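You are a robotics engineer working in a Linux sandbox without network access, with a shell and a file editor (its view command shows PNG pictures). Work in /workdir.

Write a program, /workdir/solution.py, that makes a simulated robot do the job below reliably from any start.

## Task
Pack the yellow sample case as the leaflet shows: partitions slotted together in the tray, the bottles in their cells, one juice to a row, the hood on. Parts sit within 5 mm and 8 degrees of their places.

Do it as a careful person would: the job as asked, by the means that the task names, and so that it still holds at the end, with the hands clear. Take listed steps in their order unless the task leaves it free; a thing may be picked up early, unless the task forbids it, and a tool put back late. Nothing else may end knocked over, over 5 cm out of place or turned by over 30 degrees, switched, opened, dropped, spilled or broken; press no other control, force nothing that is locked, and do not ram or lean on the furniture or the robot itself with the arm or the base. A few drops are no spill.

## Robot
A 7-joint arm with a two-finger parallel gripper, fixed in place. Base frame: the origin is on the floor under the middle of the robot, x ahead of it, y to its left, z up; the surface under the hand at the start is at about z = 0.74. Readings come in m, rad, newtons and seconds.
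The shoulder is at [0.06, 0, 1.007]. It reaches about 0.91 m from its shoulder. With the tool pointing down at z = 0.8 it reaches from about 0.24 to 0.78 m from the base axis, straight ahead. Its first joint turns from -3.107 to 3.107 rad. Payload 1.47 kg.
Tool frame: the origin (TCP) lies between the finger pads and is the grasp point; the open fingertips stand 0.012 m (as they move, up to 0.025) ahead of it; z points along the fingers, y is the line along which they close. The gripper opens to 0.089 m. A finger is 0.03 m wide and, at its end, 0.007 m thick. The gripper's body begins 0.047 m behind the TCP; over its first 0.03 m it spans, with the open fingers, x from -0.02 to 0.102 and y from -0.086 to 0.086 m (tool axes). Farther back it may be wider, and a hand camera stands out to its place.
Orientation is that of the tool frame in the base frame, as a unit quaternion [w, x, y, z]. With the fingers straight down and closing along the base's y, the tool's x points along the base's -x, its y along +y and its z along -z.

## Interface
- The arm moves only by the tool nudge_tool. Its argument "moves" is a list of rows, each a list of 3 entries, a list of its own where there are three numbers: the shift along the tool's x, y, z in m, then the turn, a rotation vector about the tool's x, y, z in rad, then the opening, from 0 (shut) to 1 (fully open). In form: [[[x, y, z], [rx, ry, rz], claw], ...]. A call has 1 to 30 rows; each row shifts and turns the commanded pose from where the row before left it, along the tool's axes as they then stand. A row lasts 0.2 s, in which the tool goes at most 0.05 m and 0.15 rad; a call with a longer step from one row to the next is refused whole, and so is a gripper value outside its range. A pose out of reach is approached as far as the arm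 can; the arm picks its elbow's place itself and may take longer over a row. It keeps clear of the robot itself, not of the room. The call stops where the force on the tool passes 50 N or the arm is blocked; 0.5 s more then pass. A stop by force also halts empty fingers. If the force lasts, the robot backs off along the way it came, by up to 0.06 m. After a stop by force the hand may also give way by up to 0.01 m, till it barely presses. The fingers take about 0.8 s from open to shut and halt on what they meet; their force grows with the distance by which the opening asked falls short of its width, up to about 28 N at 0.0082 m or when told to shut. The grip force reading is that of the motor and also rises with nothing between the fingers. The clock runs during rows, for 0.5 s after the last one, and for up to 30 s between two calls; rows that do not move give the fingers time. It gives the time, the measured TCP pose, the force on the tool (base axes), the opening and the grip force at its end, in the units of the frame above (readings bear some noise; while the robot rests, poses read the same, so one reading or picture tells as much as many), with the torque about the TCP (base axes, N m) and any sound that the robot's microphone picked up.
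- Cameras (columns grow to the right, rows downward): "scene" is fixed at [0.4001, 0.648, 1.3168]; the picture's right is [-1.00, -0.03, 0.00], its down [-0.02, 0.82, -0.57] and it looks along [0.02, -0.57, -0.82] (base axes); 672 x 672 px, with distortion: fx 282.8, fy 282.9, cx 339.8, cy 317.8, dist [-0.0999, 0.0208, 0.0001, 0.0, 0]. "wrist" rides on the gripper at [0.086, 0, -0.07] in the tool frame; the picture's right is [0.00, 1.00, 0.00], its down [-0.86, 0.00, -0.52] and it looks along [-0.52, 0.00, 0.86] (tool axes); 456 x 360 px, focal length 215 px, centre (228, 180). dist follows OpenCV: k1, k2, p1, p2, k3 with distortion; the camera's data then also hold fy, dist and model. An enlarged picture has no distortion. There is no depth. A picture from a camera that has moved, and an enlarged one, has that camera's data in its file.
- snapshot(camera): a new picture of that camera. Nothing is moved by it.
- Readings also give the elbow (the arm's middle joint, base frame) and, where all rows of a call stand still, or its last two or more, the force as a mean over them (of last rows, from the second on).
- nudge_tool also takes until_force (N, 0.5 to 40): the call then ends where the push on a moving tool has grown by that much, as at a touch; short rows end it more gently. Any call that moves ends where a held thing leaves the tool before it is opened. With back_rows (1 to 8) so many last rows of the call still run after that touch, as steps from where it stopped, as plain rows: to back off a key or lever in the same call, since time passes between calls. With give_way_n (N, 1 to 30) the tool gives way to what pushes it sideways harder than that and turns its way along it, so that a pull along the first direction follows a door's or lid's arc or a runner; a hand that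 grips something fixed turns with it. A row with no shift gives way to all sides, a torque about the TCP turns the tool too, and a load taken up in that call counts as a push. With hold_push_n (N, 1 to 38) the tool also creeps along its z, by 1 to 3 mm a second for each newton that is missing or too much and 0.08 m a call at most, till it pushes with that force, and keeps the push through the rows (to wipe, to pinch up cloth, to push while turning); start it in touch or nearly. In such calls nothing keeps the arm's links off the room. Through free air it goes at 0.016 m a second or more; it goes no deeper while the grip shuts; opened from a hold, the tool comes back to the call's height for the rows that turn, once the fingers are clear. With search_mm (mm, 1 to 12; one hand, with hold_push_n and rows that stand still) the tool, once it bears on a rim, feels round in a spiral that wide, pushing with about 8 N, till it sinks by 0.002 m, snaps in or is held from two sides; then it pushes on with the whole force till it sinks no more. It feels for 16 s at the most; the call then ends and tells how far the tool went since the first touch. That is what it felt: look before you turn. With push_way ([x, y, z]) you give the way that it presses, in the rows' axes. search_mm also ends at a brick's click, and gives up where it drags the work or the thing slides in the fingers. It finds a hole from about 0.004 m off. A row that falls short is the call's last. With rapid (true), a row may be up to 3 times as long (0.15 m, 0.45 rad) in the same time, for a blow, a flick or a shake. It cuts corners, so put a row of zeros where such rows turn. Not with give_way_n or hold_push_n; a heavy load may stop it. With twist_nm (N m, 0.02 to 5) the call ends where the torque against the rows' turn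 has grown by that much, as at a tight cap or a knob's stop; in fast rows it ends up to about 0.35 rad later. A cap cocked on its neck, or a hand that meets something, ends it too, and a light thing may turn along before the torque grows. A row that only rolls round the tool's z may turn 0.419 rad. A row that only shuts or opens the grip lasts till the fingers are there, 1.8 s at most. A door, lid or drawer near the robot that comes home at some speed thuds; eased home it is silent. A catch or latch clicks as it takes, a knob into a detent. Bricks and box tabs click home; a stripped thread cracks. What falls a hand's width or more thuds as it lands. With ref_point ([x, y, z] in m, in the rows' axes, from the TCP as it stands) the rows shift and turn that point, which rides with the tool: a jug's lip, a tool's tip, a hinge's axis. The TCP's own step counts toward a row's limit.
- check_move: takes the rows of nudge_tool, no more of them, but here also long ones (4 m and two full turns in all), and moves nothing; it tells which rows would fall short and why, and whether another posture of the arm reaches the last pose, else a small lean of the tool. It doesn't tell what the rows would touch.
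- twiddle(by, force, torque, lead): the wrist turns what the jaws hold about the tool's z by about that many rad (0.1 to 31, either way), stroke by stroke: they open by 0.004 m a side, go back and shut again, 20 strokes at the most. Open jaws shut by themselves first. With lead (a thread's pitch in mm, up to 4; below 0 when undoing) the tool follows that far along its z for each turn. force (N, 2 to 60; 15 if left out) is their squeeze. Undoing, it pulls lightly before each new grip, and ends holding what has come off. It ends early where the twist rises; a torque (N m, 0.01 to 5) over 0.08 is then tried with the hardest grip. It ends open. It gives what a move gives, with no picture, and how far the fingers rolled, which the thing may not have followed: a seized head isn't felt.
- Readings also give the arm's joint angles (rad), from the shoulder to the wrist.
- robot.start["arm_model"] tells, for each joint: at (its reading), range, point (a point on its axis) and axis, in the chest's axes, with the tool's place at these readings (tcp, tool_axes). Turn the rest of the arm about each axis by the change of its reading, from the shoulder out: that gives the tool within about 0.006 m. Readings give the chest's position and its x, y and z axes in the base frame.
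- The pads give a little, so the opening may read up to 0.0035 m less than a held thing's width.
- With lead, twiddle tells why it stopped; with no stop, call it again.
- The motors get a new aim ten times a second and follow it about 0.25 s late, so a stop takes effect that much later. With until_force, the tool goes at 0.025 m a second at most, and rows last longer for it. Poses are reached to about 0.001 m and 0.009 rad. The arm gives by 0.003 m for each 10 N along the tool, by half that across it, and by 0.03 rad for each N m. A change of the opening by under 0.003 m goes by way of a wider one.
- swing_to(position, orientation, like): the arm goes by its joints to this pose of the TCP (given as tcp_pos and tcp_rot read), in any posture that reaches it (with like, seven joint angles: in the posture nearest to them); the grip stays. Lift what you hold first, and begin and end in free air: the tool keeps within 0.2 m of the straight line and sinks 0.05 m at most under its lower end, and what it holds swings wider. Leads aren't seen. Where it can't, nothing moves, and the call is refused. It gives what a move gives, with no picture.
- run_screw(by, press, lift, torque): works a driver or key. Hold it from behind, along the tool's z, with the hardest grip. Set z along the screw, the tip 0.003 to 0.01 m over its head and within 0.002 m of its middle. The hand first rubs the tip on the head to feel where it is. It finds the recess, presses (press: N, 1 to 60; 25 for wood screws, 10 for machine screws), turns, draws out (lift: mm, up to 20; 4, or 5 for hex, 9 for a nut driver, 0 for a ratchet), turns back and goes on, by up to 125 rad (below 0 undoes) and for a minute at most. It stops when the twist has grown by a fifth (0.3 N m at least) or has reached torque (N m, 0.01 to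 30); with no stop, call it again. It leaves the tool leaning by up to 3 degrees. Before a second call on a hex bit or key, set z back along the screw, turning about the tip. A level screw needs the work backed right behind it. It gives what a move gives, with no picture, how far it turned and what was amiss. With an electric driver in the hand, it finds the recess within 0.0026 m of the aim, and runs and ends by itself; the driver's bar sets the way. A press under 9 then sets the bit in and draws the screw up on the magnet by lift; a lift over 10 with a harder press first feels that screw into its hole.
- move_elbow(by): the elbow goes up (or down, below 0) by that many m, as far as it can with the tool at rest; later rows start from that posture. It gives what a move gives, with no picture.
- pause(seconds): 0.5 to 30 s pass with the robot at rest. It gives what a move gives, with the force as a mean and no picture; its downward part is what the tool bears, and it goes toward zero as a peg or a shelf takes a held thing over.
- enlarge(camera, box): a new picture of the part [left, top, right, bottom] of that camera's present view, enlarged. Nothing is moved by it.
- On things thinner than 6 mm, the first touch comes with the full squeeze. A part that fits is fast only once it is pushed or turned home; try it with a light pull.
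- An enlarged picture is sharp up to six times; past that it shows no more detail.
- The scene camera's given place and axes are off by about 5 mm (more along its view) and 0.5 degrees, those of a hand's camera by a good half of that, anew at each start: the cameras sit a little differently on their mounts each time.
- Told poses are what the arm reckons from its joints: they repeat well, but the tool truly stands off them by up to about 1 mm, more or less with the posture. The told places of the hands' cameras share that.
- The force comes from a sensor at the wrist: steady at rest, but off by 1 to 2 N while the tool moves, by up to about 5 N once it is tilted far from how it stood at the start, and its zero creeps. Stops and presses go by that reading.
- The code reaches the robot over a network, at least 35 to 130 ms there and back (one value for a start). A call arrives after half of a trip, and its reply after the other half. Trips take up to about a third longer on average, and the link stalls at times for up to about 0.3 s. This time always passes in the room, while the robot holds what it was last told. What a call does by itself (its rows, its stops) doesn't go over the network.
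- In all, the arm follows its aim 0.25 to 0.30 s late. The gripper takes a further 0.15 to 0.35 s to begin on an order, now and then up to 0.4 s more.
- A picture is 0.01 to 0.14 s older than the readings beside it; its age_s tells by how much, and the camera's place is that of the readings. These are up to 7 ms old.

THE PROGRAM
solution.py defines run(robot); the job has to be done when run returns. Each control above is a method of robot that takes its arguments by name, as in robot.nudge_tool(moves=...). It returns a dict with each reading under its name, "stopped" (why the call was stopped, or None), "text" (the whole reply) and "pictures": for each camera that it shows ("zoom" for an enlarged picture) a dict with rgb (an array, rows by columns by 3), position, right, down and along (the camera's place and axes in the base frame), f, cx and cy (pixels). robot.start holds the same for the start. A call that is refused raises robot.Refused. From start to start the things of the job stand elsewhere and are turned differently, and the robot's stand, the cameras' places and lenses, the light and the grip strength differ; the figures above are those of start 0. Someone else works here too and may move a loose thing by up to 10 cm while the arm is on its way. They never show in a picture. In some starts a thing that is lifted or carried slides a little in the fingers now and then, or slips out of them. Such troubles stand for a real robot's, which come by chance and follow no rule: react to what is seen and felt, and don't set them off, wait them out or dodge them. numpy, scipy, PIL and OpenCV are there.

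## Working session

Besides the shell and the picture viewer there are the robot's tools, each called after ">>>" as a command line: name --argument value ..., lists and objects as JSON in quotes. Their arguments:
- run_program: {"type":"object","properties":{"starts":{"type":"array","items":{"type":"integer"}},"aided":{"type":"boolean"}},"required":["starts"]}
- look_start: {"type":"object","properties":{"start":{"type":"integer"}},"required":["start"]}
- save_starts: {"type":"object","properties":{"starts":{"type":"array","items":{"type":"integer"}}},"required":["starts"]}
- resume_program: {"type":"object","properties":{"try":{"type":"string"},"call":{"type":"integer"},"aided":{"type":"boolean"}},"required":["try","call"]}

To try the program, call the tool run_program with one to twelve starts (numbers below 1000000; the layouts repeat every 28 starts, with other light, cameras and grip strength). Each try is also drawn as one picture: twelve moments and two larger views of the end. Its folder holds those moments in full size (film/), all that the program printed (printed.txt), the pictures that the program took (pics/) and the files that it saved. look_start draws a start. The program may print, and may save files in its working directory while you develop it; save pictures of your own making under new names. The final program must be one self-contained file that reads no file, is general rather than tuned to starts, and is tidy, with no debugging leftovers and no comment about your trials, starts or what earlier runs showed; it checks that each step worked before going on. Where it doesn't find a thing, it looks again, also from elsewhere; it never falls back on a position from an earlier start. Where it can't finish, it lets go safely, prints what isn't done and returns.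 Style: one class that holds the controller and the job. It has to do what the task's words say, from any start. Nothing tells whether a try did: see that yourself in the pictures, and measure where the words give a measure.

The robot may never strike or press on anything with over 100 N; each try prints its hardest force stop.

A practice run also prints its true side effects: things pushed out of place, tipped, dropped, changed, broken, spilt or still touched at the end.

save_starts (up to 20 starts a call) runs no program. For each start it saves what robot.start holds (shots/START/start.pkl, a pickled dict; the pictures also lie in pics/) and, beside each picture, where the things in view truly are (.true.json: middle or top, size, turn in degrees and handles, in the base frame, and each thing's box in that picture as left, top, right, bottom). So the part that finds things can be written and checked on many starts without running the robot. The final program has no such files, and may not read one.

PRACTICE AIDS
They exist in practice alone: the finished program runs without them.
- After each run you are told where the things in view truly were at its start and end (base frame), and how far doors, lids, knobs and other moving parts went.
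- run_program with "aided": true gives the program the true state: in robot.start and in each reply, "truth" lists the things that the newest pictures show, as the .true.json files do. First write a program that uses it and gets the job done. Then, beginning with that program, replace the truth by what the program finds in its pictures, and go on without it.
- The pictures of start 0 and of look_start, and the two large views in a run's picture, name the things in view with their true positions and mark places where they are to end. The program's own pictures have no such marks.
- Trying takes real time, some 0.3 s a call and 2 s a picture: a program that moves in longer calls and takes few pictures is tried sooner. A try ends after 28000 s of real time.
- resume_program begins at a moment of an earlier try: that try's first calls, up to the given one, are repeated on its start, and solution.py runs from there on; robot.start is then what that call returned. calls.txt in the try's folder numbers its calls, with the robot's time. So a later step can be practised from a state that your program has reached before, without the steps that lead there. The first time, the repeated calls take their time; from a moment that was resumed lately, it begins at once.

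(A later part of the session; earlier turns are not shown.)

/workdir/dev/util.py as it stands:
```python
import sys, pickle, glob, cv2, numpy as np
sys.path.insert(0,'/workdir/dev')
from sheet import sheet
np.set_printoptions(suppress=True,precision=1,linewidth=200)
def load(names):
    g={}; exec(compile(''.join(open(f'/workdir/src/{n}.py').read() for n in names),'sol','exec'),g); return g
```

>>> run_program --starts '[389,390,391,392,393,394,395,396,397,398,399,400]'

```text
start 389: the program ran to its end; ended at 622 s after 478 calls; force stops 0; side effects: none; picture: runs/053_start389/film.png
truly, at the start (base frame, m): shelf tray middle [0.485, 0.177, 0.765], turned 146.0 degrees; long partition middle [0.626, 0.535, 0.786], turned -81.0 degrees; short partition middle [0.531, 0.52, 0.786], turned -81.0 degrees; short partition middle [0.579, 0.528, 0.786], turned -81.0 degrees; orange juice bottle middle [0.456, 0.541, 0.796], turned 177.0 degrees; orange juice bottle middle [0.619, 0.351, 0.796], turned -92.0 degrees; orange juice bottle middle [0.451, 0.349, 0.796], turned 120.0 degrees; apple juice bottle middle [0.659, 0.1, 0.796], turned 163.0 degrees; apple juice bottle middle [0.517, 0.035, 0.796], turned -103.0 degrees; apple juice bottle middle [0.39, 0.002, 0.796], turned -42.0 degrees; case hood middle [0.546, -0.1, 0.805], turned -99.0 degrees
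truly, at the end (base frame, m): shelf tray middle [0.485, 0.177, 0.765], turned 146.0 degrees; case hood middle [0.486, 0.176, 0.824], turned -34.0 degrees; leaflet middle [0.842, 0.243, 0.873], turned -88.0 degrees; partition holder middle [0.576, 0.53, 0.752], turned -81.0 degrees
truly, parts that move: pump button slides from 0 (shut) to 4 (open) mm: -0 at the start, -0 to -0 on the way, -0 at the end
The case is packed.

start 390: the program ran to its end; ended at 673 s after 526 calls; force stops 0; side effects: none; picture: runs/053_start390/film.png
truly, at the start (base frame, m): shelf tray middle [0.387, 0.506, 0.765], turned 113.0 degrees; long partition middle [0.155, 0.72, 0.786], turned -50.0 degrees; short partition middle [0.081, 0.658, 0.786], turned -50.0 degrees; short partition middle [0.118, 0.689, 0.786], turned -50.0 degrees; orange juice bottle middle [0.431, 0.351, 0.796], turned -15.0 degrees; orange juice bottle middle [0.167, 0.437, 0.796], turned 44.0 degrees; orange juice bottle middle [0.268, 0.615, 0.796], turned 93.0 degrees; apple juice bottle middle [0.381, 0.273, 0.796], turned -146.0 degrees; apple juice bottle middle [0.229, 0.377, 0.796], turned -125.0 degrees; apple juice bottle middle [0.274, 0.442, 0.796], turned 48.0 degrees; case hood middle [0.519, 0.086, 0.805], turned -30.0 degrees
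truly, at the end (base frame, m): case hood middle [0.388, 0.507, 0.824], turned 113.0 degrees; leaflet middle [0.545, 0.663, 0.873], turned -36.0 degrees; partition holder middle [0.117, 0.687, 0.752], turned -50.0 degrees
the apple bottle 2 slipped out of the fingers; looking again
the hood has shifted too far in the fingers; looking again
The case is packed.

start 391: the program ran to its end; ended at 650 s after 486 calls; force stops 0; side effects: none; picture: runs/053_start391/film.png
truly, at the start (base frame, m): shelf tray middle [0.318, 0.623, 0.765], turned -67.0 degrees; long partition middle [0.097, 0.711, 0.786], turned -51.0 degrees; short partition middle [0.022, 0.651, 0.786], turned -51.0 degrees; short partition middle [0.06, 0.681, 0.786], turned -51.0 degrees; orange juice bottle middle [0.1, 0.527, 0.796], turned -132.0 degrees; orange juice bottle middle [0.168, 0.498, 0.796], turned -142.0 degrees; orange juice bottle middle [0.222, 0.46, 0.796], turned 56.0 degrees; apple juice bottle middle [0.381, 0.461, 0.796], turned -128.0 degrees; apple juice bottle middle [0.356, 0.251, 0.796], turned -64.0 degrees; apple juice bottle middle [0.465, 0.187, 0.796], turned 38.0 degrees; case hood middle [0.521, 0.404, 0.805], turned -149.0 degrees
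truly, at the end (base frame, m): case hood middle [0.317, 0.624, 0.824], turned -67.0 degrees; leaflet middle [0.425, 0.825, 0.873], turned -43.0 degrees; partition holder middle [0.058, 0.68, 0.752], turned -51.0 degrees
the hood slipped out of the fingers; looking again
The case is packed.

start 392: the program ran to its end; ended at 536 s after 431 calls; force stops 0; side effects: none; picture: runs/053_start392/film.png
truly, at the start (base frame, m): shelf tray middle [0.403, 0.342, 0.765], turned 60.0 degrees; long partition middle [0.467, 0.562, 0.786], turned -73.0 degrees; short partition middle [0.375, 0.533, 0.786], turned -73.0 degrees; short partition middle [0.421, 0.548, 0.786], turned -73.0 degrees; orange juice bottle middle [0.642, 0.581, 0.796], turned 164.0 degrees; orange juice bottle middle [0.582, 0.263, 0.796], turned 8.0 degrees; orange juice bottle middle [0.542, 0.524, 0.796], turned -170.0 degrees; apple juice bottle middle [0.399, 0.082, 0.796], turned -124.0 degrees; apple juice bottle middle [0.59, 0.13, 0.796], turned -64.0 degrees; apple juice bottle middle [0.511, 0.11, 0.796], turned 177.0 degrees; case hood middle [0.498, -0.127, 0.805], turned 78.0 degrees; leaflet middle [0.765, 0.142, 0.873], turned -91.0 degrees
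truly, at the end (base frame, m): case hood middle [0.404, 0.343, 0.824], turned -120.0 degrees; partition holder middle [0.417, 0.546, 0.752], turned -73.0 degrees; leaflet middle [0.765, 0.142, 0.873], turned -91.0 degrees
The case is packed.

start 393: the program ran to its end; ended at 599 s after 451 calls; force stops 0; side effects: none; picture: runs/053_start393/film.png
truly, at the start (base frame, m): shelf tray middle [0.353, 0.504, 0.765], turned -52.0 degrees; long partition middle [0.173, 0.758, 0.786], turned -43.0 degrees; short partition middle [0.108, 0.687, 0.786], turned -43.0 degrees; short partition middle [0.14, 0.722, 0.786], turned -43.0 degrees; orange juice bottle middle [0.475, 0.371, 0.796], turned 122.0 degrees; orange juice bottle middle [0.201, 0.486, 0.796], turned 94.0 degrees; orange juice bottle middle [0.106, 0.553, 0.796], turned -49.0 degrees; apple juice bottle middle [0.325, 0.377, 0.796], turned 63.0 degrees; apple juice bottle middle [0.181, 0.569, 0.796], turned 26.0 degrees; apple juice bottle middle [0.309, 0.671, 0.796], turned -132.0 degrees; case hood middle [0.598, 0.271, 0.805], turned -4.0 degrees
truly, at the end (base frame, m): case hood middle [0.353, 0.505, 0.824], turned 127.0 degrees; leaflet middle [0.525, 0.7, 0.873], turned -45.0 degrees; partition holder middle [0.138, 0.722, 0.752], turned -42.0 degrees
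The case is packed.

start 394: the program ran to its end; ended at 786 s after 566 calls; force stops 0; side effects: none; picture: runs/053_start394/film.png
truly, at the start (base frame, m): shelf tray middle [0.291, 0.499, 0.765], turned -42.0 degrees; long partition middle [0.129, 0.791, 0.786], turned -34.0 degrees; short partition middle [0.076, 0.711, 0.786], turned -34.0 degrees; short partition middle [0.102, 0.751, 0.786], turned -34.0 degrees; orange juice bottle middle [0.227, 0.621, 0.796], turned 168.0 degrees; orange juice bottle middle [0.247, 0.372, 0.796], turned 20.0 degrees; orange juice bottle middle [0.104, 0.603, 0.796], turned -86.0 degrees; apple juice bottle middle [0.375, 0.178, 0.796], turned 14.0 degrees; apple juice bottle middle [0.432, 0.454, 0.796], turned -95.0 degrees; apple juice bottle middle [0.373, 0.289, 0.796], turned 126.0 degrees; case hood middle [0.583, 0.286, 0.805], turned 121.0 degrees
truly, at the end (base frame, m): case hood middle [0.291, 0.5, 0.824], turned -42.0 degrees; leaflet middle [0.522, 0.685, 0.873], turned -51.0 degrees; partition holder middle [0.101, 0.751, 0.752], turned -34.0 degrees
the hood slipped out of the fingers; looking again
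the hood slipped out of the fingers; looking again
The case is packed.

start 395: the program ran to its end; ended at 522 s after 428 calls; force stops 0; side effects: none; picture: runs/053_start395/film.png
truly, at the start (base frame, m): shelf tray middle [0.458, 0.208, 0.765], turned -179.0 degrees; long partition middle [0.47, 0.419, 0.786], turned -81.0 degrees; short partition middle [0.375, 0.404, 0.786], turned -81.0 degrees; short partition middle [0.423, 0.412, 0.786], turned -81.0 degrees; orange juice bottle middle [0.599, 0.371, 0.796], turned 64.0 degrees; orange juice bottle middle [0.614, 0.173, 0.796], turned -7.0 degrees; orange juice bottle middle [0.492, 0.302, 0.796], turned 94.0 degrees; apple juice bottle middle [0.58, 0.078, 0.796], turned -84.0 degrees; apple juice bottle middle [0.336, 0.093, 0.796], turned -54.0 degrees; apple juice bottle middle [0.486, 0.058, 0.796], turned -79.0 degrees; case hood middle [0.431, -0.138, 0.805], turned 42.0 degrees
truly, at the end (base frame, m): shelf tray middle [0.459, 0.209, 0.765], turned -179.0 degrees; case hood middle [0.46, 0.209, 0.824], turned 1.0 degrees; partition holder middle [0.421, 0.411, 0.752], turned -82.0 degrees; leaflet middle [0.8, 0.13, 0.873], turned -105.0 degrees
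The case is packed.

start 396: the program ran to its end; ended at 531 s after 428 calls; force stops 0; side effects: none; picture: runs/053_start396/film.png
truly, at the start (base frame, m): shelf tray middle [0.35, 0.48, 0.765], turned 46.0 degrees; long partition middle [0.043, 0.733, 0.786], turned -28.0 degrees; short partition middle [-0.002, 0.649, 0.786], turned -28.0 degrees; short partition middle [0.02, 0.691, 0.786], turned -28.0 degrees; orange juice bottle middle [0.169, 0.52, 0.796], turned 163.0 degrees; orange juice bottle middle [0.204, 0.589, 0.796], turned 37.0 degrees; orange juice bottle middle [0.201, 0.43, 0.796], turned 111.0 degrees; apple juice bottle middle [0.329, 0.259, 0.796], turned 67.0 degrees; apple juice bottle middle [0.267, 0.319, 0.796], turned -61.0 degrees; apple juice bottle middle [0.461, 0.306, 0.796], turned -68.0 degrees; case hood middle [0.466, 0.154, 0.805], turned -46.0 degrees; partition holder middle [0.02, 0.69, 0.752], turned -28.0 degrees
truly, at the end (base frame, m): case hood middle [0.349, 0.478, 0.824], turned 46.0 degrees; leaflet middle [0.476, 0.705, 0.873], turned -46.0 degrees
The case is packed.

start 397: the program ran to its end; ended at 582 s after 459 calls; force stops 0; side effects: none; picture: runs/053_start397/film.png
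truly, at the start (base frame, m): shelf tray middle [0.32, 0.519, 0.765], turned -39.0 degrees; long partition middle [0.081, 0.714, 0.786], turned -56.0 degrees; short partition middle [0.001, 0.661, 0.786], turned -56.0 degrees; short partition middle [0.041, 0.687, 0.786], turned -56.0 degrees; orange juice bottle middle [0.272, 0.655, 0.796], turned 144.0 degrees; orange juice bottle middle [0.118, 0.493, 0.796], turned -19.0 degrees; orange juice bottle middle [0.391, 0.393, 0.796], turned -39.0 degrees; apple juice bottle middle [0.298, 0.337, 0.796], turned 40.0 degrees; apple juice bottle middle [0.449, 0.433, 0.796], turned 159.0 degrees; apple juice bottle middle [0.51, 0.343, 0.796], turned 44.0 degrees; case hood middle [0.518, 0.154, 0.805], turned -166.0 degrees
truly, at the end (base frame, m): case hood middle [0.319, 0.52, 0.824], turned -39.0 degrees; leaflet middle [0.424, 0.761, 0.873], turned -37.0 degrees; partition holder middle [0.04, 0.686, 0.752], turned -56.0 degrees
the holder stands the other way round; looking again
The case is packed.

start 398: the program ran to its end; ended at 529 s after 428 calls; force stops 0; side effects: none; picture: runs/053_start398/film.png
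truly, at the start (base frame, m): shelf tray middle [0.413, 0.143, 0.765], turned -81.0 degrees; long partition middle [0.502, 0.439, 0.786], turned -106.0 degrees; short partition middle [0.41, 0.466, 0.786], turned -106.0 degrees; short partition middle [0.456, 0.452, 0.786], turned -106.0 degrees; orange juice bottle middle [0.543, 0.317, 0.796], turned -79.0 degrees; orange juice bottle middle [0.437, 0.309, 0.796], turned 93.0 degrees; orange juice bottle middle [0.597, 0.412, 0.796], turned -174.0 degrees; apple juice bottle middle [0.46, 0.006, 0.796], turned -89.0 degrees; apple juice bottle middle [0.581, 0.02, 0.796], turned 132.0 degrees; apple juice bottle middle [0.596, -0.121, 0.796], turned 163.0 degrees; case hood middle [0.467, -0.218, 0.805], turned -74.0 degrees
truly, at the end (base frame, m): shelf tray middle [0.413, 0.143, 0.765], turned -81.0 degrees; case hood middle [0.414, 0.143, 0.824], turned 99.0 degrees; leaflet middle [0.741, 0.18, 0.873], turned -91.0 degrees; partition holder middle [0.454, 0.453, 0.752], turned -106.0 degrees
The case is packed.

start 399: the program ran to its end; ended at 552 s after 442 calls; force stops 0; side effects: none; picture: runs/053_start399/film.png
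truly, at the start (base frame, m): shelf tray middle [0.31, 0.333, 0.765], turned 129.0 degrees; long partition middle [0.12, 0.633, 0.786], turned -60.0 degrees; short partition middle [0.038, 0.585, 0.786], turned -60.0 degrees; short partition middle [0.079, 0.609, 0.786], turned -60.0 degrees; orange juice bottle middle [0.151, 0.721, 0.796], turned -142.0 degrees; orange juice bottle middle [0.162, 0.512, 0.796], turned -41.0 degrees; orange juice bottle middle [0.085, 0.474, 0.796], turned 124.0 degrees; apple juice bottle middle [0.309, 0.517, 0.796], turned 103.0 degrees; apple juice bottle middle [0.63, 0.378, 0.796], turned 45.0 degrees; apple juice bottle middle [0.386, 0.435, 0.796], turned 23.0 degrees; case hood middle [0.53, 0.203, 0.805], turned 92.0 degrees
truly, at the end (base frame, m): shelf tray middle [0.309, 0.332, 0.765], turned 128.0 degrees; case hood middle [0.309, 0.332, 0.824], turned 128.0 degrees; leaflet middle [0.512, 0.659, 0.873], turned -32.0 degrees; partition holder middle [0.077, 0.607, 0.752], turned -59.0 degrees
The case is packed.

start 400: the program ran to its end; ended at 571 s after 428 calls; force stops 0; side effects: none; picture: runs/053_start400/film.png
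truly, at the start (base frame, m): shelf tray middle [0.531, 0.278, 0.765], turned -124.0 degrees; long partition middle [0.487, 0.576, 0.786], turned -86.0 degrees; short partition middle [0.391, 0.57, 0.786], turned -86.0 degrees; short partition middle [0.439, 0.573, 0.786], turned -86.0 degrees; orange juice bottle middle [0.347, 0.15, 0.796], turned 54.0 degrees; orange juice bottle middle [0.59, 0.573, 0.796], turned 101.0 degrees; orange juice bottle middle [0.344, 0.46, 0.796], turned -103.0 degrees; apple juice bottle middle [0.378, 0.052, 0.796], turned -11.0 degrees; apple juice bottle middle [0.534, 0.032, 0.796], turned 71.0 degrees; apple juice bottle middle [0.36, 0.367, 0.796], turned -146.0 degrees; case hood middle [0.43, -0.11, 0.805], turned -32.0 degrees; partition holder middle [0.437, 0.573, 0.752], turned -86.0 degrees
truly, at the end (base frame, m): shelf tray middle [0.531, 0.278, 0.765], turned -123.0 degrees; case hood middle [0.532, 0.278, 0.824], turned 57.0 degrees; leaflet middle [0.754, 0.17, 0.873], turned -83.0 degrees; partition holder middle [0.436, 0.572, 0.752], turned -87.0 degrees
The case is packed.
```

```bash
cd /workdir && for s in 390 394; do echo == $s; awk '/PACK hood/{f=1} f' runs/053_start$s/log.txt | grep -v " tray \|partition\|bottle" | cut -c1-170 | head -40; done; echo == 397; head -24 runs/053_start397/log.txt | grep -v " tray " | cut -c1-200
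```

```text
== 390
PACK hood t514
  f92 t535 hood  [76] 0.76 d [-1.5 -2.6  0. ] [ 0.   0.  -0.8] 
   grasp hood slant 0 roll -0.70 stretch 0.407 w 6.0 F 27.6 z 869.8 [-0.2  0.2 -0.2] q [ 0.3  0.1 -0.3  2.2  0.   0.8  0.7]
  f93 t553 hood HELD [77, 78] 0.42 d [-4.1  0.2 -2.7] [-0.2  3.7  0.2] 
NOTE set_down hood [213.1 429.  740. ] tilt 0 slant 0
   t560 ['stopped in row 10: the force on the tool changed b'] [213.4 428.2 876.2] [-0.1  0.  -0.5]
TROUBLE t564 the hood has shifted too far in the fingers ['put_in', 'put_in', 'aim']
SURVEY e2 [79, 80, 81, 82, 83, 84] y93 y91 y51 b86 table 349 45.0
PACK hood t585
  f104 t622 hood  [87, 88, 89] 0.90 d [ 1.   0.5 -2. ] [ -0.   -0.  178.2] 
NOTE stray e3 hood [229, 474, 804] t0 h-109  f104
   grasp hood slant 0 roll 0.01 stretch 0.441 w 6.0 F 26.6 z 868.0 [ 0.   0.1 -0.2] q [-0.1  0.2  0.1  2.1 -0.   0.9  0. ]
  f105 t649 hood HELD [90, 91] 0.92 d [-0.2  0.1 -0.3] [-0.2  0.   0.2] 
  f107 t652 hood HELD [92, 93] 0.93 d [-0.  0.  0.] [-0.  0.  0.] 
  lower_in True left -1.7 [ 0.1  0.1 -0.3]
  f109 t672 hood  [94] 0.97 d [-0.3  1.4 -2.2] [0.1 0.2 0.1] 
== 394
PACK hood t528
  f105 t552 hood  [73] 0.77 d [6.1 3.1 0. ] [0.  0.  0.5] 
   grasp hood slant 0 roll -1.53 stretch 0.533 w 6.0 F 22.4 z 870.4 [0.4 0.7 0.2] q [ 0.2  0.5 -0.2  1.6  0.1  1.   1.5]
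   t565 ['stopped in row 8: the held thing left the tool; th'] [ 535.4  321.6 1012.4] [-0.5  1.1  0.3]
TROUBLE t566 the hood slipped out of the fingers ['put_in', 'put_in', 'aim', 'look_at', 'go', 'travel', 'follow', 'send']
SURVEY e2 [74, 75, 76, 77, 78, 79] y92 y92 y45 b85 table 349 45.1
PACK hood t592
  f116 t632 hood  [82, 83, 84] 0.92 d [ 0.4  0.1 -2.5] [-0.  -0.  -0.5] 
NOTE stray e3 hood [564, 282, 803] t0 h128  f116
   grasp hood slant 0 roll -1.43 stretch 0.513 w 6.0 F 22.3 z 867.6 [0.2 0.4 0.2] q [ 0.   0.5 -0.   1.7  0.   1.   1.4]
   t657 ['stopped in row 7: the held thing left the tool; th'] [564.1 282.  954.2] [-0.4  0.2  0.1]
TROUBLE t658 the hood slipped out of the fingers ['fetch', 'lift', 'rise', 'line', 'follow', 'send']
SURVEY e4 [85, 86, 87, 88, 89, 90] y90 y89 y40 b84 table 349 45.1
PACK hood t685
  f127 t724 hood  [93, 94, 95] 0.91 d [-2.9  0.2 -2.5] [ 0.1 -0.2 -0.5] 
NOTE stray e5 hood [565, 282, 803] t0 h-52  f127
   grasp hood slant 0 roll -1.43 stretch 0.514 w 6.0 F 22.0 z 866.8 [0.2 0.6 0.2] q [ 0.   0.5 -0.   1.7  0.   1.   1.4]
  f128 t760 hood HELD [96, 97] 0.91 d [-0.1 -0.1 -0.3] [-0.2 -0.4  0. ] 
  f130 t763 hood HELD [98, 99] 0.90 d [ 0. -0.  0.] [-0. -0. -0.] 
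  lower_in True left -2.1 [ 0.1  0.6 -0.1]
  f132 t784 hood  [100] 0.94 d [-0.1  0.2 -2.3] [-0.1 -0.1 -0. ] 
== 397
SURVEY e0 [0, 1, 2, 3, 4, 5] y85 y79 y86 b61 g62 g14 g53 g3 g49 g3 o62 o39 o56 o39 o50 o1 table 349 44.6
MOUNT [-3.6  1.5 -0.3] [ 3.7 -3.7 -2.9]
PACK long partition t51
  f6 t61 holder  [10, 11] 0.75 d [5.8 6.2 0. ] [ 0.   0.  -4.6] 
  f7 t61 short partition 1  [10, 11] 0.86 d [ 0.2  0.1 -0.2] [-2.  -0.  -0.2] 
  f8 t61 short partition 2  [10, 11] 0.85 d [ 0.1 -0.1 -0.2] [-2.1 -0.  -0.2] 
  f9 t61 long partition  [10, 11] 0.92 d [-0.  -0.1 -0.1] [-2.  -0.  -0.3] 
  f10 t61 short partition 1  [10, 11] 0.86 d [-0.2 -0.1 -0.2] [ 2.   0.  -0.2] 
  f11 t61 short partition 2  [10, 11] 0.26 d [-12.1  -0.1  -0.1] [ 1.9 -0.  -0.1] 
  f12 t61 long partition  [10, 11] 0.35 d [ 6.9  1.  -0.2] [ 2.8 -0.  -0.3] 
TROUBLE t61 the holder stands the other way round ['fetch', 'locate', 'locate_in_rack']
SURVEY e1 [12, 13, 14, 15, 16, 17] y85 y82 y85 b76 g64 g4 g57 g3 g51 g3 o61 o42 o58 o42 o56 o1 table 349 45.1
PACK long partition t87
  f13 t103 holder  [18, 19] 0.88 d [ 0.3 -0.2  0. ] [ 0.   0.  -0.2] 
  f14 t103 short partition 1  [18, 19] 0.87 d [0.2 0.3 0.1] [ 2.2 -0.  -0. ] 
  f15 t103 short partition 2  [18, 19] 0.55 d [-12.    0.1  -0. ] [ 2.  -0.   0.1] 
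```

```bash
cd /workdir/dev && export OMP_NUM_THREADS=1 && python rp.py 053_start390 93 105
```

```text
(no output)
```

View /tmp/s.png

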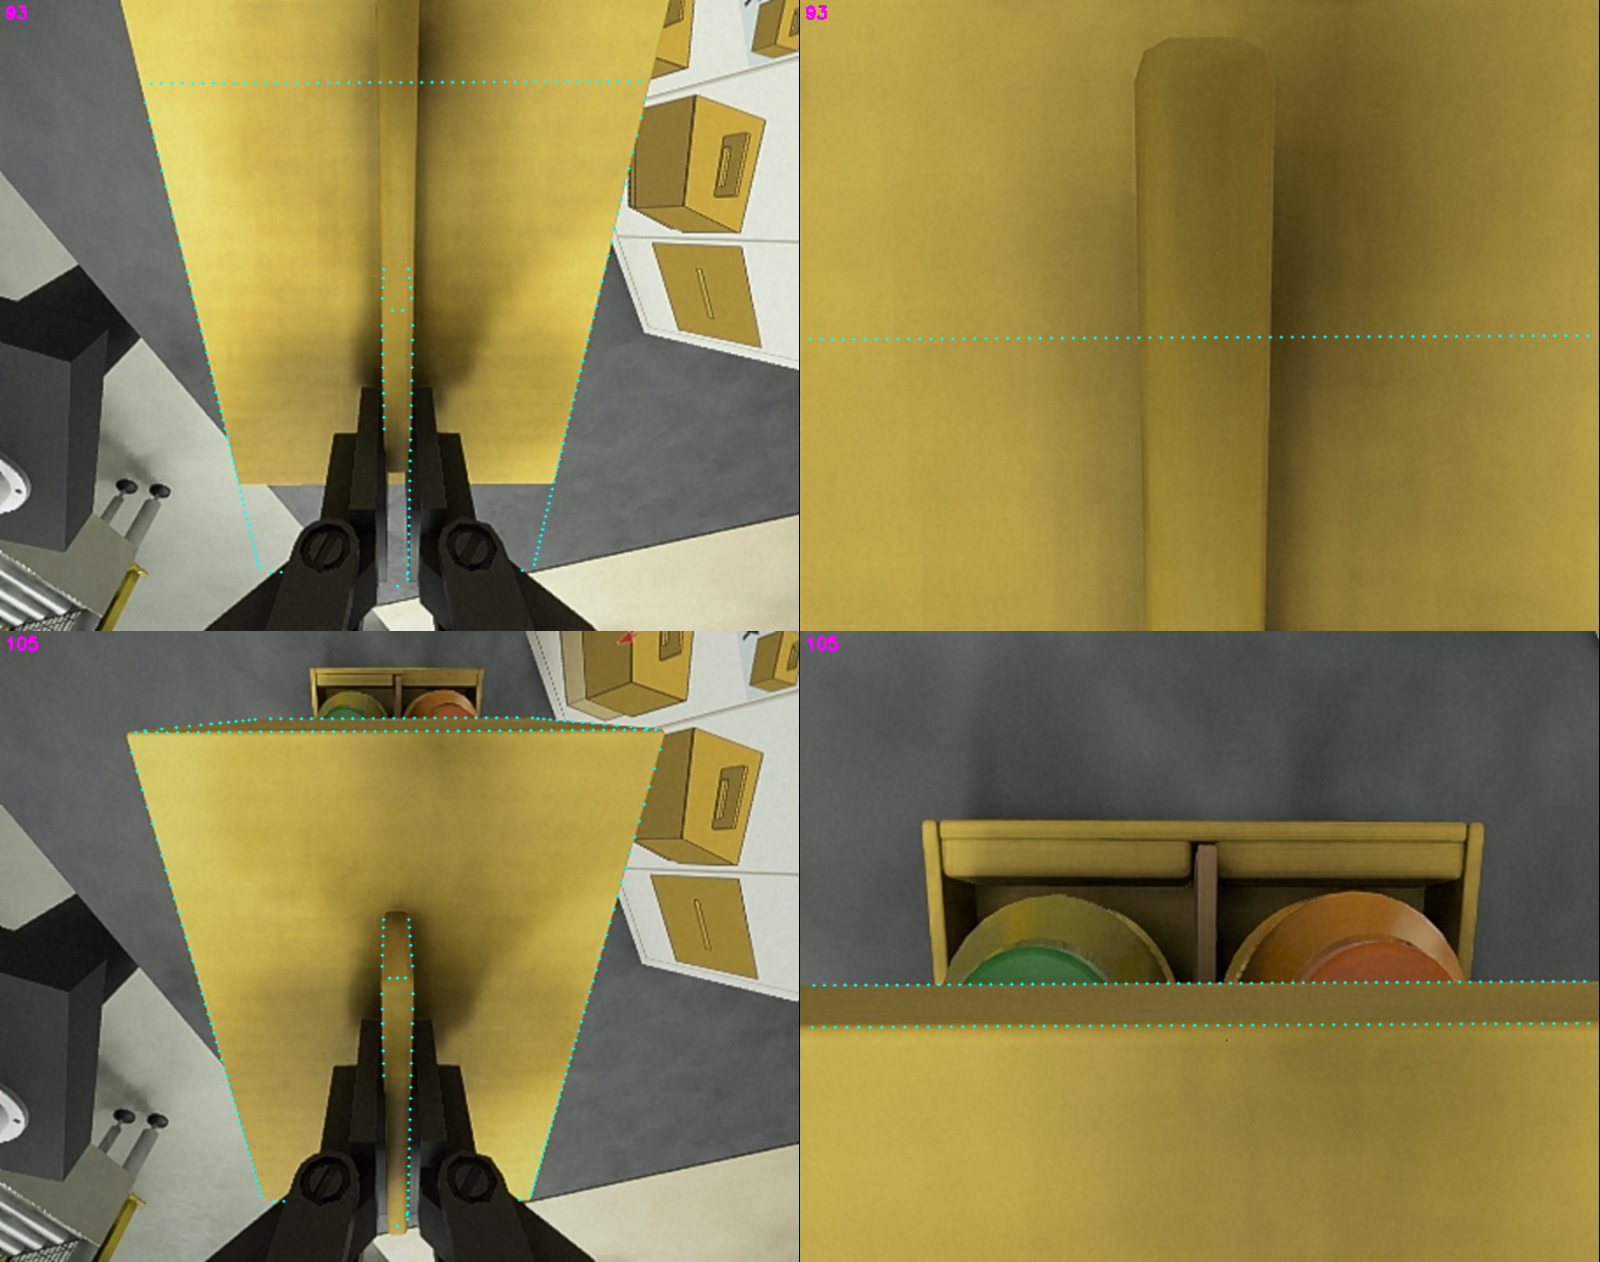

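>>> run_program --starts '[401,402,403,404,405,406,407,408,409,410,411,412]'

```text
start 401: the program ran to its end; ended at 599 s after 473 calls; force stops 0; side effects: none; picture: runs/054_start401/film.png
truly, at the start (base frame, m): shelf tray middle [0.205, 0.545, 0.765], turned 133.0 degrees; long partition middle [0.04, 0.661, 0.786], turned -33.0 degrees; short partition middle [-0.013, 0.581, 0.786], turned -33.0 degrees; short partition middle [0.014, 0.621, 0.786], turned -33.0 degrees; orange juice bottle middle [0.081, 0.724, 0.796], turned -8.0 degrees; orange juice bottle middle [-0.084, 0.758, 0.796], turned 170.0 degrees; orange juice bottle middle [0.15, 0.422, 0.796], turned -60.0 degrees; apple juice bottle middle [0.254, 0.363, 0.796], turned 67.0 degrees; apple juice bottle middle [0.246, 0.644, 0.796], turned -26.0 degrees; apple juice bottle middle [0.398, 0.459, 0.796], turned -175.0 degrees; case hood middle [0.552, 0.273, 0.805], turned 103.0 degrees; partition holder middle [0.013, 0.619, 0.752], turned -33.0 degrees
truly, at the end (base frame, m): case hood middle [0.204, 0.545, 0.824], turned 133.0 degrees; leaflet middle [0.44, 0.762, 0.873], turned -41.0 degrees
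the short partition 1 slipped out of the fingers; looking again
The case is packed.

start 402: the program ran to its end; ended at 561 s after 428 calls; force stops 0; side effects: none; picture: runs/054_start402/film.png
truly, at the start (base frame, m): shelf tray middle [0.571, 0.242, 0.765], turned 179.0 degrees; long partition middle [0.541, 0.457, 0.786], turned -112.0 degrees; short partition middle [0.452, 0.492, 0.786], turned -112.0 degrees; short partition middle [0.497, 0.475, 0.786], turned -112.0 degrees; orange juice bottle middle [0.512, 0.341, 0.796], turned -29.0 degrees; orange juice bottle middle [0.354, 0.441, 0.796], turned -56.0 degrees; orange juice bottle middle [0.418, 0.276, 0.796], turned 124.0 degrees; apple juice bottle middle [0.628, 0.048, 0.796], turned 157.0 degrees; apple juice bottle middle [0.403, 0.088, 0.796], turned 140.0 degrees; apple juice bottle middle [0.408, 0.167, 0.796], turned -17.0 degrees; case hood middle [0.478, -0.222, 0.805], turned -105.0 degrees
truly, at the end (base frame, m): shelf tray middle [0.571, 0.242, 0.765], turned 179.0 degrees; case hood middle [0.573, 0.241, 0.824], turned -1.0 degrees; leaflet middle [0.822, 0.198, 0.873], turned -86.0 degrees; partition holder middle [0.496, 0.475, 0.752], turned -112.0 degrees
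The case is packed.

start 403: the program ran to its end; ended at 676 s after 516 calls; force stops 0; side effects: none; picture: runs/054_start403/film.png
truly, at the start (base frame, m): shelf tray middle [0.305, 0.449, 0.765], turned 69.0 degrees; long partition middle [0.139, 0.669, 0.786], turned -18.0 degrees; short partition middle [0.109, 0.578, 0.786], turned -18.0 degrees; short partition middle [0.124, 0.623, 0.786], turned -18.0 degrees; orange juice bottle middle [0.035, 0.743, 0.796], turned -154.0 degrees; orange juice bottle middle [0.294, 0.647, 0.796], turned -43.0 degrees; orange juice bottle middle [0.389, 0.594, 0.796], turned 56.0 degrees; apple juice bottle middle [0.384, 0.23, 0.796], turned -89.0 degrees; apple juice bottle middle [0.236, 0.576, 0.796], turned -170.0 degrees; apple juice bottle middle [0.441, 0.527, 0.796], turned -132.0 degrees; case hood middle [0.56, 0.324, 0.805], turned 38.0 degrees
truly, at the end (base frame, m): shelf tray middle [0.305, 0.45, 0.765], turned 70.0 degrees; case hood middle [0.305, 0.45, 0.824], turned 70.0 degrees; partition holder middle [0.123, 0.62, 0.752], turned -18.0 degrees; leaflet middle [0.493, 0.71, 0.873], turned -49.0 degrees
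the short partition 1 slipped out of the fingers; looking again
the short partition 2 slipped out of the fingers; looking again
The case is packed.

start 404: the program ran to its end; ended at 909 s after 725 calls; force stops 0; side effects: none; picture: runs/054_start404/film.png
truly, at the start (base frame, m): shelf tray middle [0.348, 0.407, 0.765], turned -46.0 degrees; long partition middle [0.122, 0.652, 0.786], turned -45.0 degrees; short partition middle [0.054, 0.584, 0.786], turned -45.0 degrees; short partition middle [0.088, 0.618, 0.786], turned -45.0 degrees; orange juice bottle middle [0.192, 0.373, 0.796], turned -173.0 degrees; orange juice bottle middle [0.022, 0.531, 0.796], turned -30.0 degrees; orange juice bottle middle [0.187, 0.711, 0.796], turned 84.0 degrees; apple juice bottle middle [0.451, 0.269, 0.796], turned 108.0 degrees; apple juice bottle middle [0.277, 0.302, 0.796], turned -178.0 degrees; apple juice bottle middle [0.149, 0.471, 0.796], turned -70.0 degrees; case hood middle [0.542, 0.155, 0.805], turned -86.0 degrees
truly, at the end (base frame, m): shelf tray middle [0.356, 0.413, 0.765], turned -44.0 degrees; case hood middle [0.356, 0.413, 0.824], turned -44.0 degrees; leaflet middle [0.585, 0.566, 0.873], turned -33.0 degrees; partition holder middle [0.087, 0.617, 0.752], turned -45.0 degrees
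the short partition 2 does not go in; looking again
The case is packed.

start 405: the program ran to its end; ended at 575 s after 453 calls; force stops 0; side effects: none; picture: runs/054_start405/film.png
truly, at the start (base frame, m): shelf tray middle [0.372, 0.543, 0.765], turned -35.0 degrees; long partition middle [0.242, 0.765, 0.786], turned -23.0 degrees; short partition middle [0.205, 0.677, 0.786], turned -23.0 degrees; short partition middle [0.224, 0.721, 0.786], turned -23.0 degrees; orange juice bottle middle [0.359, 0.342, 0.796], turned 24.0 degrees; orange juice bottle middle [0.282, 0.479, 0.796], turned -167.0 degrees; orange juice bottle middle [0.079, 0.655, 0.796], turned -109.0 degrees; apple juice bottle middle [0.522, 0.32, 0.796], turned 126.0 degrees; apple juice bottle middle [0.584, 0.468, 0.796], turned -138.0 degrees; apple juice bottle middle [0.495, 0.592, 0.796], turned 43.0 degrees; case hood middle [0.692, 0.207, 0.805], turned -98.0 degrees; partition holder middle [0.223, 0.719, 0.752], turned -23.0 degrees
truly, at the end (base frame, m): shelf tray middle [0.372, 0.543, 0.765], turned -35.0 degrees; case hood middle [0.371, 0.543, 0.824], turned -34.0 degrees; partition holder middle [0.222, 0.72, 0.752], turned -22.0 degrees; leaflet middle [0.683, 0.621, 0.873], turned -48.0 degrees
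The case is packed.

start 406: the program ran to its end; ended at 557 s after 428 calls; force stops 0; side effects: none; picture: runs/054_start406/film.png
truly, at the start (base frame, m): shelf tray middle [0.467, 0.131, 0.765], turned 9.0 degrees; long partition middle [0.471, 0.406, 0.786], turned -109.0 degrees; short partition middle [0.38, 0.438, 0.786], turned -109.0 degrees; short partition middle [0.425, 0.422, 0.786], turned -109.0 degrees; orange juice bottle middle [0.618, 0.035, 0.796], turned -170.0 degrees; orange juice bottle middle [0.501, 0.291, 0.796], turned -77.0 degrees; orange juice bottle middle [0.348, 0.236, 0.796], turned -79.0 degrees; apple juice bottle middle [0.368, -0.118, 0.796], turned -116.0 degrees; apple juice bottle middle [0.361, 0.029, 0.796], turned -82.0 degrees; apple juice bottle middle [0.629, 0.308, 0.796], turned 44.0 degrees; case hood middle [0.519, -0.096, 0.805], turned -98.0 degrees
truly, at the end (base frame, m): shelf tray middle [0.468, 0.132, 0.765], turned 9.0 degrees; case hood middle [0.468, 0.133, 0.824], turned 9.0 degrees; leaflet middle [0.794, 0.166, 0.873], turned -94.0 degrees; partition holder middle [0.424, 0.422, 0.752], turned -109.0 degrees
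The case is packed.

start 407: the program ran to its end; ended at 560 s after 443 calls; force stops 0; side effects: none; picture: runs/054_start407/film.png
truly, at the start (base frame, m): shelf tray middle [0.348, 0.612, 0.765], turned 151.0 degrees; long partition middle [0.105, 0.696, 0.786], turned -62.0 degrees; short partition middle [0.02, 0.65, 0.786], turned -62.0 degrees; short partition middle [0.063, 0.673, 0.786], turned -62.0 degrees; orange juice bottle middle [0.261, 0.487, 0.796], turned 145.0 degrees; orange juice bottle middle [0.247, 0.774, 0.796], turned 147.0 degrees; orange juice bottle middle [0.18, 0.58, 0.796], turned -172.0 degrees; apple juice bottle middle [0.356, 0.367, 0.796], turned -130.0 degrees; apple juice bottle middle [0.312, 0.441, 0.796], turned -70.0 degrees; apple juice bottle middle [0.162, 0.486, 0.796], turned -162.0 degrees; case hood middle [0.549, 0.347, 0.805], turned -131.0 degrees
truly, at the end (base frame, m): case hood middle [0.348, 0.614, 0.824], turned -28.0 degrees; leaflet middle [0.556, 0.702, 0.873], turned -53.0 degrees; partition holder middle [0.062, 0.673, 0.752], turned -62.0 degrees
The case is packed.

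start 408: the program ran to its end; ended at 546 s after 428 calls; force stops 0; side effects: none; picture: runs/054_start408/film.png
truly, at the start (base frame, m): shelf tray middle [0.342, 0.495, 0.765], turned -91.0 degrees; long partition middle [0.111, 0.723, 0.786], turned -27.0 degrees; short partition middle [0.068, 0.637, 0.786], turned -27.0 degrees; short partition middle [0.089, 0.68, 0.786], turned -27.0 degrees; orange juice bottle middle [0.308, 0.738, 0.796], turned -114.0 degrees; orange juice bottle middle [0.153, 0.538, 0.796], turned -126.0 degrees; orange juice bottle middle [0.423, 0.61, 0.796], turned 104.0 degrees; apple juice bottle middle [0.42, 0.297, 0.796], turned 171.0 degrees; apple juice bottle middle [0.483, 0.368, 0.796], turned 56.0 degrees; apple juice bottle middle [0.522, 0.531, 0.796], turned 0.0 degrees; case hood middle [0.641, 0.317, 0.805], turned -29.0 degrees; partition holder middle [0.089, 0.679, 0.752], turned -27.0 degrees
truly, at the end (base frame, m): shelf tray middle [0.343, 0.496, 0.765], turned -90.0 degrees; case hood middle [0.344, 0.497, 0.824], turned 90.0 degrees; leaflet middle [0.53, 0.763, 0.873], turned -51.0 degrees; partition holder middle [0.089, 0.679, 0.752], turned -26.0 degrees
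The case is packed.

start 409: the program ran to its end; ended at 572 s after 463 calls; force stops 0; side effects: none; picture: runs/054_start409/film.png
truly, at the start (base frame, m): shelf tray middle [0.299, 0.439, 0.765], turned 157.0 degrees; long partition middle [0.143, 0.729, 0.786], turned -51.0 degrees; short partition middle [0.068, 0.669, 0.786], turned -51.0 degrees; short partition middle [0.106, 0.699, 0.786], turned -51.0 degrees; orange juice bottle middle [0.205, 0.577, 0.796], turned -180.0 degrees; orange juice bottle middle [0.018, 0.611, 0.796], turned -44.0 degrees; orange juice bottle middle [0.337, 0.583, 0.796], turned 135.0 degrees; apple juice bottle middle [0.209, 0.361, 0.796], turned -105.0 degrees; apple juice bottle middle [0.081, 0.503, 0.796], turned 13.0 degrees; apple juice bottle middle [0.403, 0.286, 0.796], turned -79.0 degrees; case hood middle [0.583, 0.178, 0.805], turned -147.0 degrees; partition holder middle [0.104, 0.698, 0.752], turned -51.0 degrees
truly, at the end (base frame, m): case hood middle [0.3, 0.439, 0.824], turned 157.0 degrees; leaflet middle [0.604, 0.574, 0.873], turned -55.0 degrees; partition holder middle [0.104, 0.698, 0.752], turned -51.0 degrees
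the orange bottle 3 slipped out of the fingers; looking again
The case is packed.

start 410: the program ran to its end; ended at 739 s after 527 calls; force stops 0; side effects: none; picture: runs/054_start410/film.png
truly, at the start (base frame, m): shelf tray middle [0.512, 0.157, 0.765], turned -85.0 degrees; long partition middle [0.459, 0.408, 0.786], turned -87.0 degrees; short partition middle [0.363, 0.403, 0.786], turned -87.0 degrees; short partition middle [0.411, 0.405, 0.786], turned -87.0 degrees; orange juice bottle middle [0.387, 0.301, 0.796], turned -139.0 degrees; orange juice bottle middle [0.64, 0.486, 0.796], turned -117.0 degrees; orange juice bottle middle [0.495, 0.011, 0.796], turned -76.0 degrees; apple juice bottle middle [0.34, -0.132, 0.796], turned 4.0 degrees; apple juice bottle middle [0.382, 0.196, 0.796], turned 35.0 degrees; apple juice bottle middle [0.537, 0.284, 0.796], turned -115.0 degrees; case hood middle [0.597, -0.195, 0.805], turned 70.0 degrees; partition holder middle [0.409, 0.405, 0.752], turned -87.0 degrees
truly, at the end (base frame, m): shelf tray middle [0.512, 0.158, 0.765], turned -86.0 degrees; case hood middle [0.511, 0.158, 0.824], turned -86.0 degrees; leaflet middle [0.786, 0.163, 0.873], turned -100.0 degrees; partition holder middle [0.41, 0.405, 0.752], turned -88.0 degrees
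the orange bottle 2 slipped out of the fingers; looking again
The case is packed.

start 411: the program ran to its end; ended at 563 s after 428 calls; force stops 0; side effects: none; picture: runs/054_start411/film.png
truly, at the start (base frame, m): shelf tray middle [0.421, 0.438, 0.765], turned -54.0 degrees; long partition middle [0.164, 0.671, 0.786], turned -37.0 degrees; short partition middle [0.105, 0.595, 0.786], turned -37.0 degrees; short partition middle [0.135, 0.633, 0.786], turned -37.0 degrees; orange juice bottle middle [0.199, 0.551, 0.796], turned 21.0 degrees; orange juice bottle middle [0.518, 0.289, 0.796], turned 163.0 degrees; orange juice bottle middle [0.273, 0.668, 0.796], turned -125.0 degrees; apple juice bottle middle [0.276, 0.425, 0.796], turned -102.0 degrees; apple juice bottle middle [0.347, 0.288, 0.796], turned 133.0 degrees; apple juice bottle middle [0.507, 0.499, 0.796], turned 33.0 degrees; case hood middle [0.625, 0.171, 0.805], turned 175.0 degrees
truly, at the end (base frame, m): case hood middle [0.42, 0.44, 0.824], turned -54.0 degrees; leaflet middle [0.673, 0.553, 0.873], turned -45.0 degrees; partition holder middle [0.133, 0.631, 0.752], turned -37.0 degrees
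The case is packed.

start 412: the program ran to its end; ended at 577 s after 430 calls; force stops 0; side effects: none; picture: runs/054_start412/film.png
truly, at the start (base frame, m): shelf tray middle [0.253, 0.65, 0.765], turned -52.0 degrees; long partition middle [0.121, 0.641, 0.786], turned -35.0 degrees; short partition middle [0.067, 0.562, 0.786], turned -35.0 degrees; short partition middle [0.094, 0.601, 0.786], turned -35.0 degrees; orange juice bottle middle [0.024, 0.484, 0.796], turned 99.0 degrees; orange juice bottle middle [0.324, 0.347, 0.796], turned -110.0 degrees; orange juice bottle middle [0.285, 0.454, 0.796], turned -36.0 degrees; apple juice bottle middle [0.139, 0.423, 0.796], turned 6.0 degrees; apple juice bottle middle [0.35, 0.25, 0.796], turned 147.0 degrees; apple juice bottle middle [0.443, 0.409, 0.796], turned 117.0 degrees; case hood middle [0.66, 0.225, 0.805], turned 133.0 degrees
truly, at the end (base frame, m): case hood middle [0.253, 0.65, 0.824], turned -52.0 degrees; partition holder middle [0.093, 0.6, 0.752], turned -35.0 degrees; leaflet middle [0.536, 0.654, 0.873], turned -54.0 degrees
The case is packed.
```

```bash
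cd /workdir && awk '/PACK short partition 1/,/PACK orange bottle 1/' runs/054_start404/log.txt | grep -v "stopped in row" | sed 's/short partition/sp/' | cut -c1-135 | awk '!/ tray /|| /\[ ?-?[1-9]/' | head -80
```

```text
PACK sp 1 t97
  f19 t107 holder  [21, 22] 0.96 d [ 0.3 -0.3  0. ] [ 0.   0.  -0.1] 
  f20 t107 sp 2  [21, 22] 0.29 d [-5.1  0.1  0. ] [-3.8  0.  -0.1] 
  f21 t107 sp 1  [21, 22] 0.89 d [ 0.1 -0.3 -0.1] [2. 0. 0.] 
  f22 t107 sp 2  [21, 22] 0.93 d [ 0.   0.  -0.3] [-2.1 -0.   0.2] 
  f23 t107 sp 1  [21, 22] 0.89 d [-0.1  0.3 -0.1] [-2. -0.  0.] 
   grasp sp 1 slant 0 roll 0.85 stretch 0.529 w 2.7 F 24.8 z 821.4 [0.  0.1 0. ] q [-0.5  0.7  0.6  1.6 -0.5  1.  -0.6]
  f24 t126 sp 1 HELD [23, 24, 25, 26] 0.96 d [0.3 0.1 0.2] [ 0.  -0.2 -0.3] 
  f25 t126 tray  [23, 24, 25, 26] 0.90 d [0.1 0.2 0. ] [ 0.  0. -0.] 
  f26 t128 sp 1 HELD [27, 28, 29, 30] 0.95 d [-0.   0.1  0. ] [ 0.   0.  -0.2] 
  f27 t128 tray  [27, 28, 29, 30] 0.94 d [-0. -0.  0.] [0. 0. 0.] 
  lower_in True left 0.2 [-0.5 -0.3  0.7]
  f28 t148 tray  [31] 0.92 d [-0.1 -0.   0. ] [ 0.   0.  -0.1] 
  f29 t148 sp 1  [31] 0.92 d [-0.8  0.   0.6] [-0.1  0.3  0.4] 
PACK sp 2 t148
  f30 t160 holder  [32, 33] 0.98 d [0.  0.1 0. ] [ 0.   0.  -0.1] 
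  f31 t160 sp 2  [32, 33] 0.30 d [ 6.   0.7 -0. ] [-7.4 -0.   0.1] 
  f32 t160 sp 2  [32, 33] 0.95 d [ 0.2 -0.1  0.3] [-2.5  0.   0. ] 
   grasp sp 2 slant 12 roll -2.40 stretch 0.570 w 2.7 F 25.2 z 822.3 [-0.2  0.  -0.1] q [-0.2  0.8  0.4  1.4 -0.4  1.2  2.7]
  f33 t179 sp 2 HELD [34, 35, 36, 37] 0.91 d [-2.9  0.  -1.3] [-0.   2.  -0.4] 
  f34 t179 tray  [34, 35, 36, 37] 1.00 d [-0.1 -0.4  0. ] [ 0.  0. -0.] 
  f35 t182 sp 2 HELD [38, 39, 40, 41] 0.88 d [-0.3  0.  -0.3] [-0.   0.3 -0.1] 
  f36 t182 tray  [38, 39, 40, 41] 1.00 d [-0.1 -0.   0. ] [0.  0.  0.1] 
  lower_in False left 42.1 [-0.4  0.1  0.4]
  f37 t200 sp 2 HELD [42, 43, 44, 45] 0.88 d [0.6 0.1 0.3] [ 0.  -0.8 -0. ] 
  f38 t200 tray  [42, 43, 44, 45] 1.00 d [-0.3 -0.9  0. ] [0.  0.  0.1] 
  lower_in False left 42.6 [-0.4  0.5  0.4]
  f39 t217 sp 2 HELD [46, 47, 48, 49] 0.89 d [0.2 0.1 0. ] [ 0.  -0.3 -0. ] 
  f40 t217 tray  [46, 47, 48, 49] 1.00 d [ 0.2 -0.7  0. ] [0.  0.  0.3] 
  lower_in False left 42.4 [-0.1  0.   0.9]
  f41 t233 sp 2 HELD [50, 51, 52, 53] 0.89 d [-0.2  0.  -0.1] [ 0.   0.1 -0. ] 
  f42 t233 tray  [50, 51, 52, 53] 0.99 d [ 0.6 -0.6  0. ] [0.  0.  0.1] 
  lower_in False left 41.7 [-0.1  0.5  0.4]
  f43 t250 sp 2 HELD [54, 55, 56, 57] 0.89 d [0.4 0.  0.2] [ 0.  -0.3  0. ] 
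  f44 t250 tray  [54, 55, 56, 57] 0.98 d [-0.5 -0.6  0. ] [0.  0.  0.4] 
  lower_in False left 42.2 [-0.4  0.7 -0.1]
  f45 t266 sp 2 HELD [58, 59, 60, 61] 0.90 d [0.3 0.  0.1] [ 0.  -0.4 -0. ] 
  f46 t266 tray  [58, 59, 60, 61] 1.00 d [-0.6 -1.1  0. ] [0.  0.  0.4] 
  lower_in False left 41.9 [-0.2  0.2  1.9]
  f47 t283 sp 2 HELD [62, 63, 64, 65] 0.90 d [0.7 0.  0.4] [ 0.  -0.6 -0. ] 
  f48 t283 tray  [62, 63, 64, 65] 0.99 d [-0.3 -0.9  0. ] [0.  0.  0.1] 
  lower_in False left 41.9 [-0.2  0.6  0.8]
  f49 t300 sp 2 HELD [66, 67, 68, 69] 0.88 d [0.1 0.  0.2] [ 0.   0.1 -0. ] 
  f50 t300 tray  [66, 67, 68, 69] 0.98 d [ 1.5 -2.2  0. ] [0.  0.  0.5] 
  lower_in False left 41.3 [-0.2  0.6 -0.4]
  f51 t316 sp 2 HELD [70, 71, 72, 73] 0.89 d [ 0.   0.  -0.1] [ 0. -0.  0.] 
  f52 t316 tray  [70, 71, 72, 73] 0.99 d [-0.4 -1.5  0. ] [ 0.   0.  -0.2] 
  lower_in False left 41.7 [-0.6  0.5  0.3]
  f53 t333 sp 2 HELD [74, 75, 76, 77] 0.89 d [0.2 0.1 0.2] [ 0.  -0.1 -0. ] 
  f54 t333 tray  [74, 75, 76, 77] 0.99 d [-2.1 -1.   0. ] [0.  0.  0.2] 
  lower_in False left 42.0 [-0.1  0.5  0.4]
NOTE set_down sp 2 [520.1 367.2 751.1] tilt 32 slant 30
  f55 t373 tray  [78, 79] 1.00 d [ 0.1 -0.3  0. ] [0.  0.  0.3] 
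  f56 t373 long partition  [78, 79] 0.89 d [0.  0.2 0.3] [ 0.1 -0.4 -0.2] 
  f57 t373 sp 1  [78, 79] 0.91 d [-0.2 -0.1  0.5] [0.  0.4 0. ] 
TROUBLE t373 the sp 2 does not go in []
SURVEY e1 [80, 81, 82, 83, 84, 85] y90 y90 y76 b78 g60 g1 g57 g1 g52 g0 o86 o36 o81 o4 o77 o4 S57 table 349 45.3
   tray [356, 413, 765] t0 h136; holde [87, 617, 752] t0 h-45; short [542, 342, 742] t90 h38; orang [190, 372, 796] t0 h86; orang [190,
PACK sp 2 t397
  f58 t421 sp 2  [86, 87, 88] 0.98 d [ 4.1 -0.  -1.4] [-0.9 -1.7 -1.2] 
NOTE stray e2 sp 2 [543, 345, 743] t89 h36  f58
NOTE ease e3 sp 2 t421
NOTE drag sp 2 [-37.5   0.    0. ] slant 0
  f59 t468 sp 2  [89, 90, 91] 0.97 d [-0.2 -0.1 -0.7] [0.3 0.  0.5] 
NOTE stray e4 sp 2 [512, 345, 743] t90 h36  f59
NOTE ease e5 sp 2 t468
NOTE  grasp sp 2 slant 0 roll -0.02 stretch 0.509 w 80.2 F 6.6 z 756.1 [ 0.1 -0.5  2.7] q [-0.   0.7  0.   1.7 -0.   0.7  0. ]
NOTE set_down sp 2 [566.2   2.5 741.5] tilt 90 slant 0
  f60 t526 sp 2  [92, 93, 94] 0.96 d [-0.5 -1.4 -0.1] [ -1.4  -1.1 179.2] 
NOTE stray e6 sp 2 [537, -25, 742] t91 h134  f60
NOTE  grasp sp 2 slant 66 roll -0.55 stretch 0.352 w 3.7 F 25.2 z 776.2 [-0.5  1.2  2.8] q [ 0.1  0.6 -0.6  2.3  1.5  1.5 -1.1]
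  f61 t562 sp 2 HELD [95, 96, 97, 98] 0.93 d [  3.    0.  -13.7] [-0.  -3.5 -0.4] 
  f62 t562 tray  [95, 96, 97, 98] 0.95 d [-0.1  0.6  0. ] [0.  0.  0.1] 
  f63 t565 sp 2 HELD [99, 100, 101, 102] 0.94 d [-0.1  0.  -0.4] [-0.  -0.1 -0.1] 
  f64 t565 tray  [99, 100, 101, 102] 0.94 d [-0.1 -0.2  0. ] [ 0.   0.  -0.1] 
  lower_in True left -0.1 [0.1 0.3 0.5]
  f65 t586 tray  [103] 0.88 d [-0.1 -0.1  0. ] [0.  0.  0.1] 
  f66 t586 sp 2  [103] 0.76 d [-0.3  0.1  0.4] [-0.2 -0.1  0.2] 
PACK orange bottle 1 t586
```

```bash
cd /workdir/dev && export OMP_NUM_THREADS=1 && python rp.py 054_start404 35
```

```text
(no output)
```

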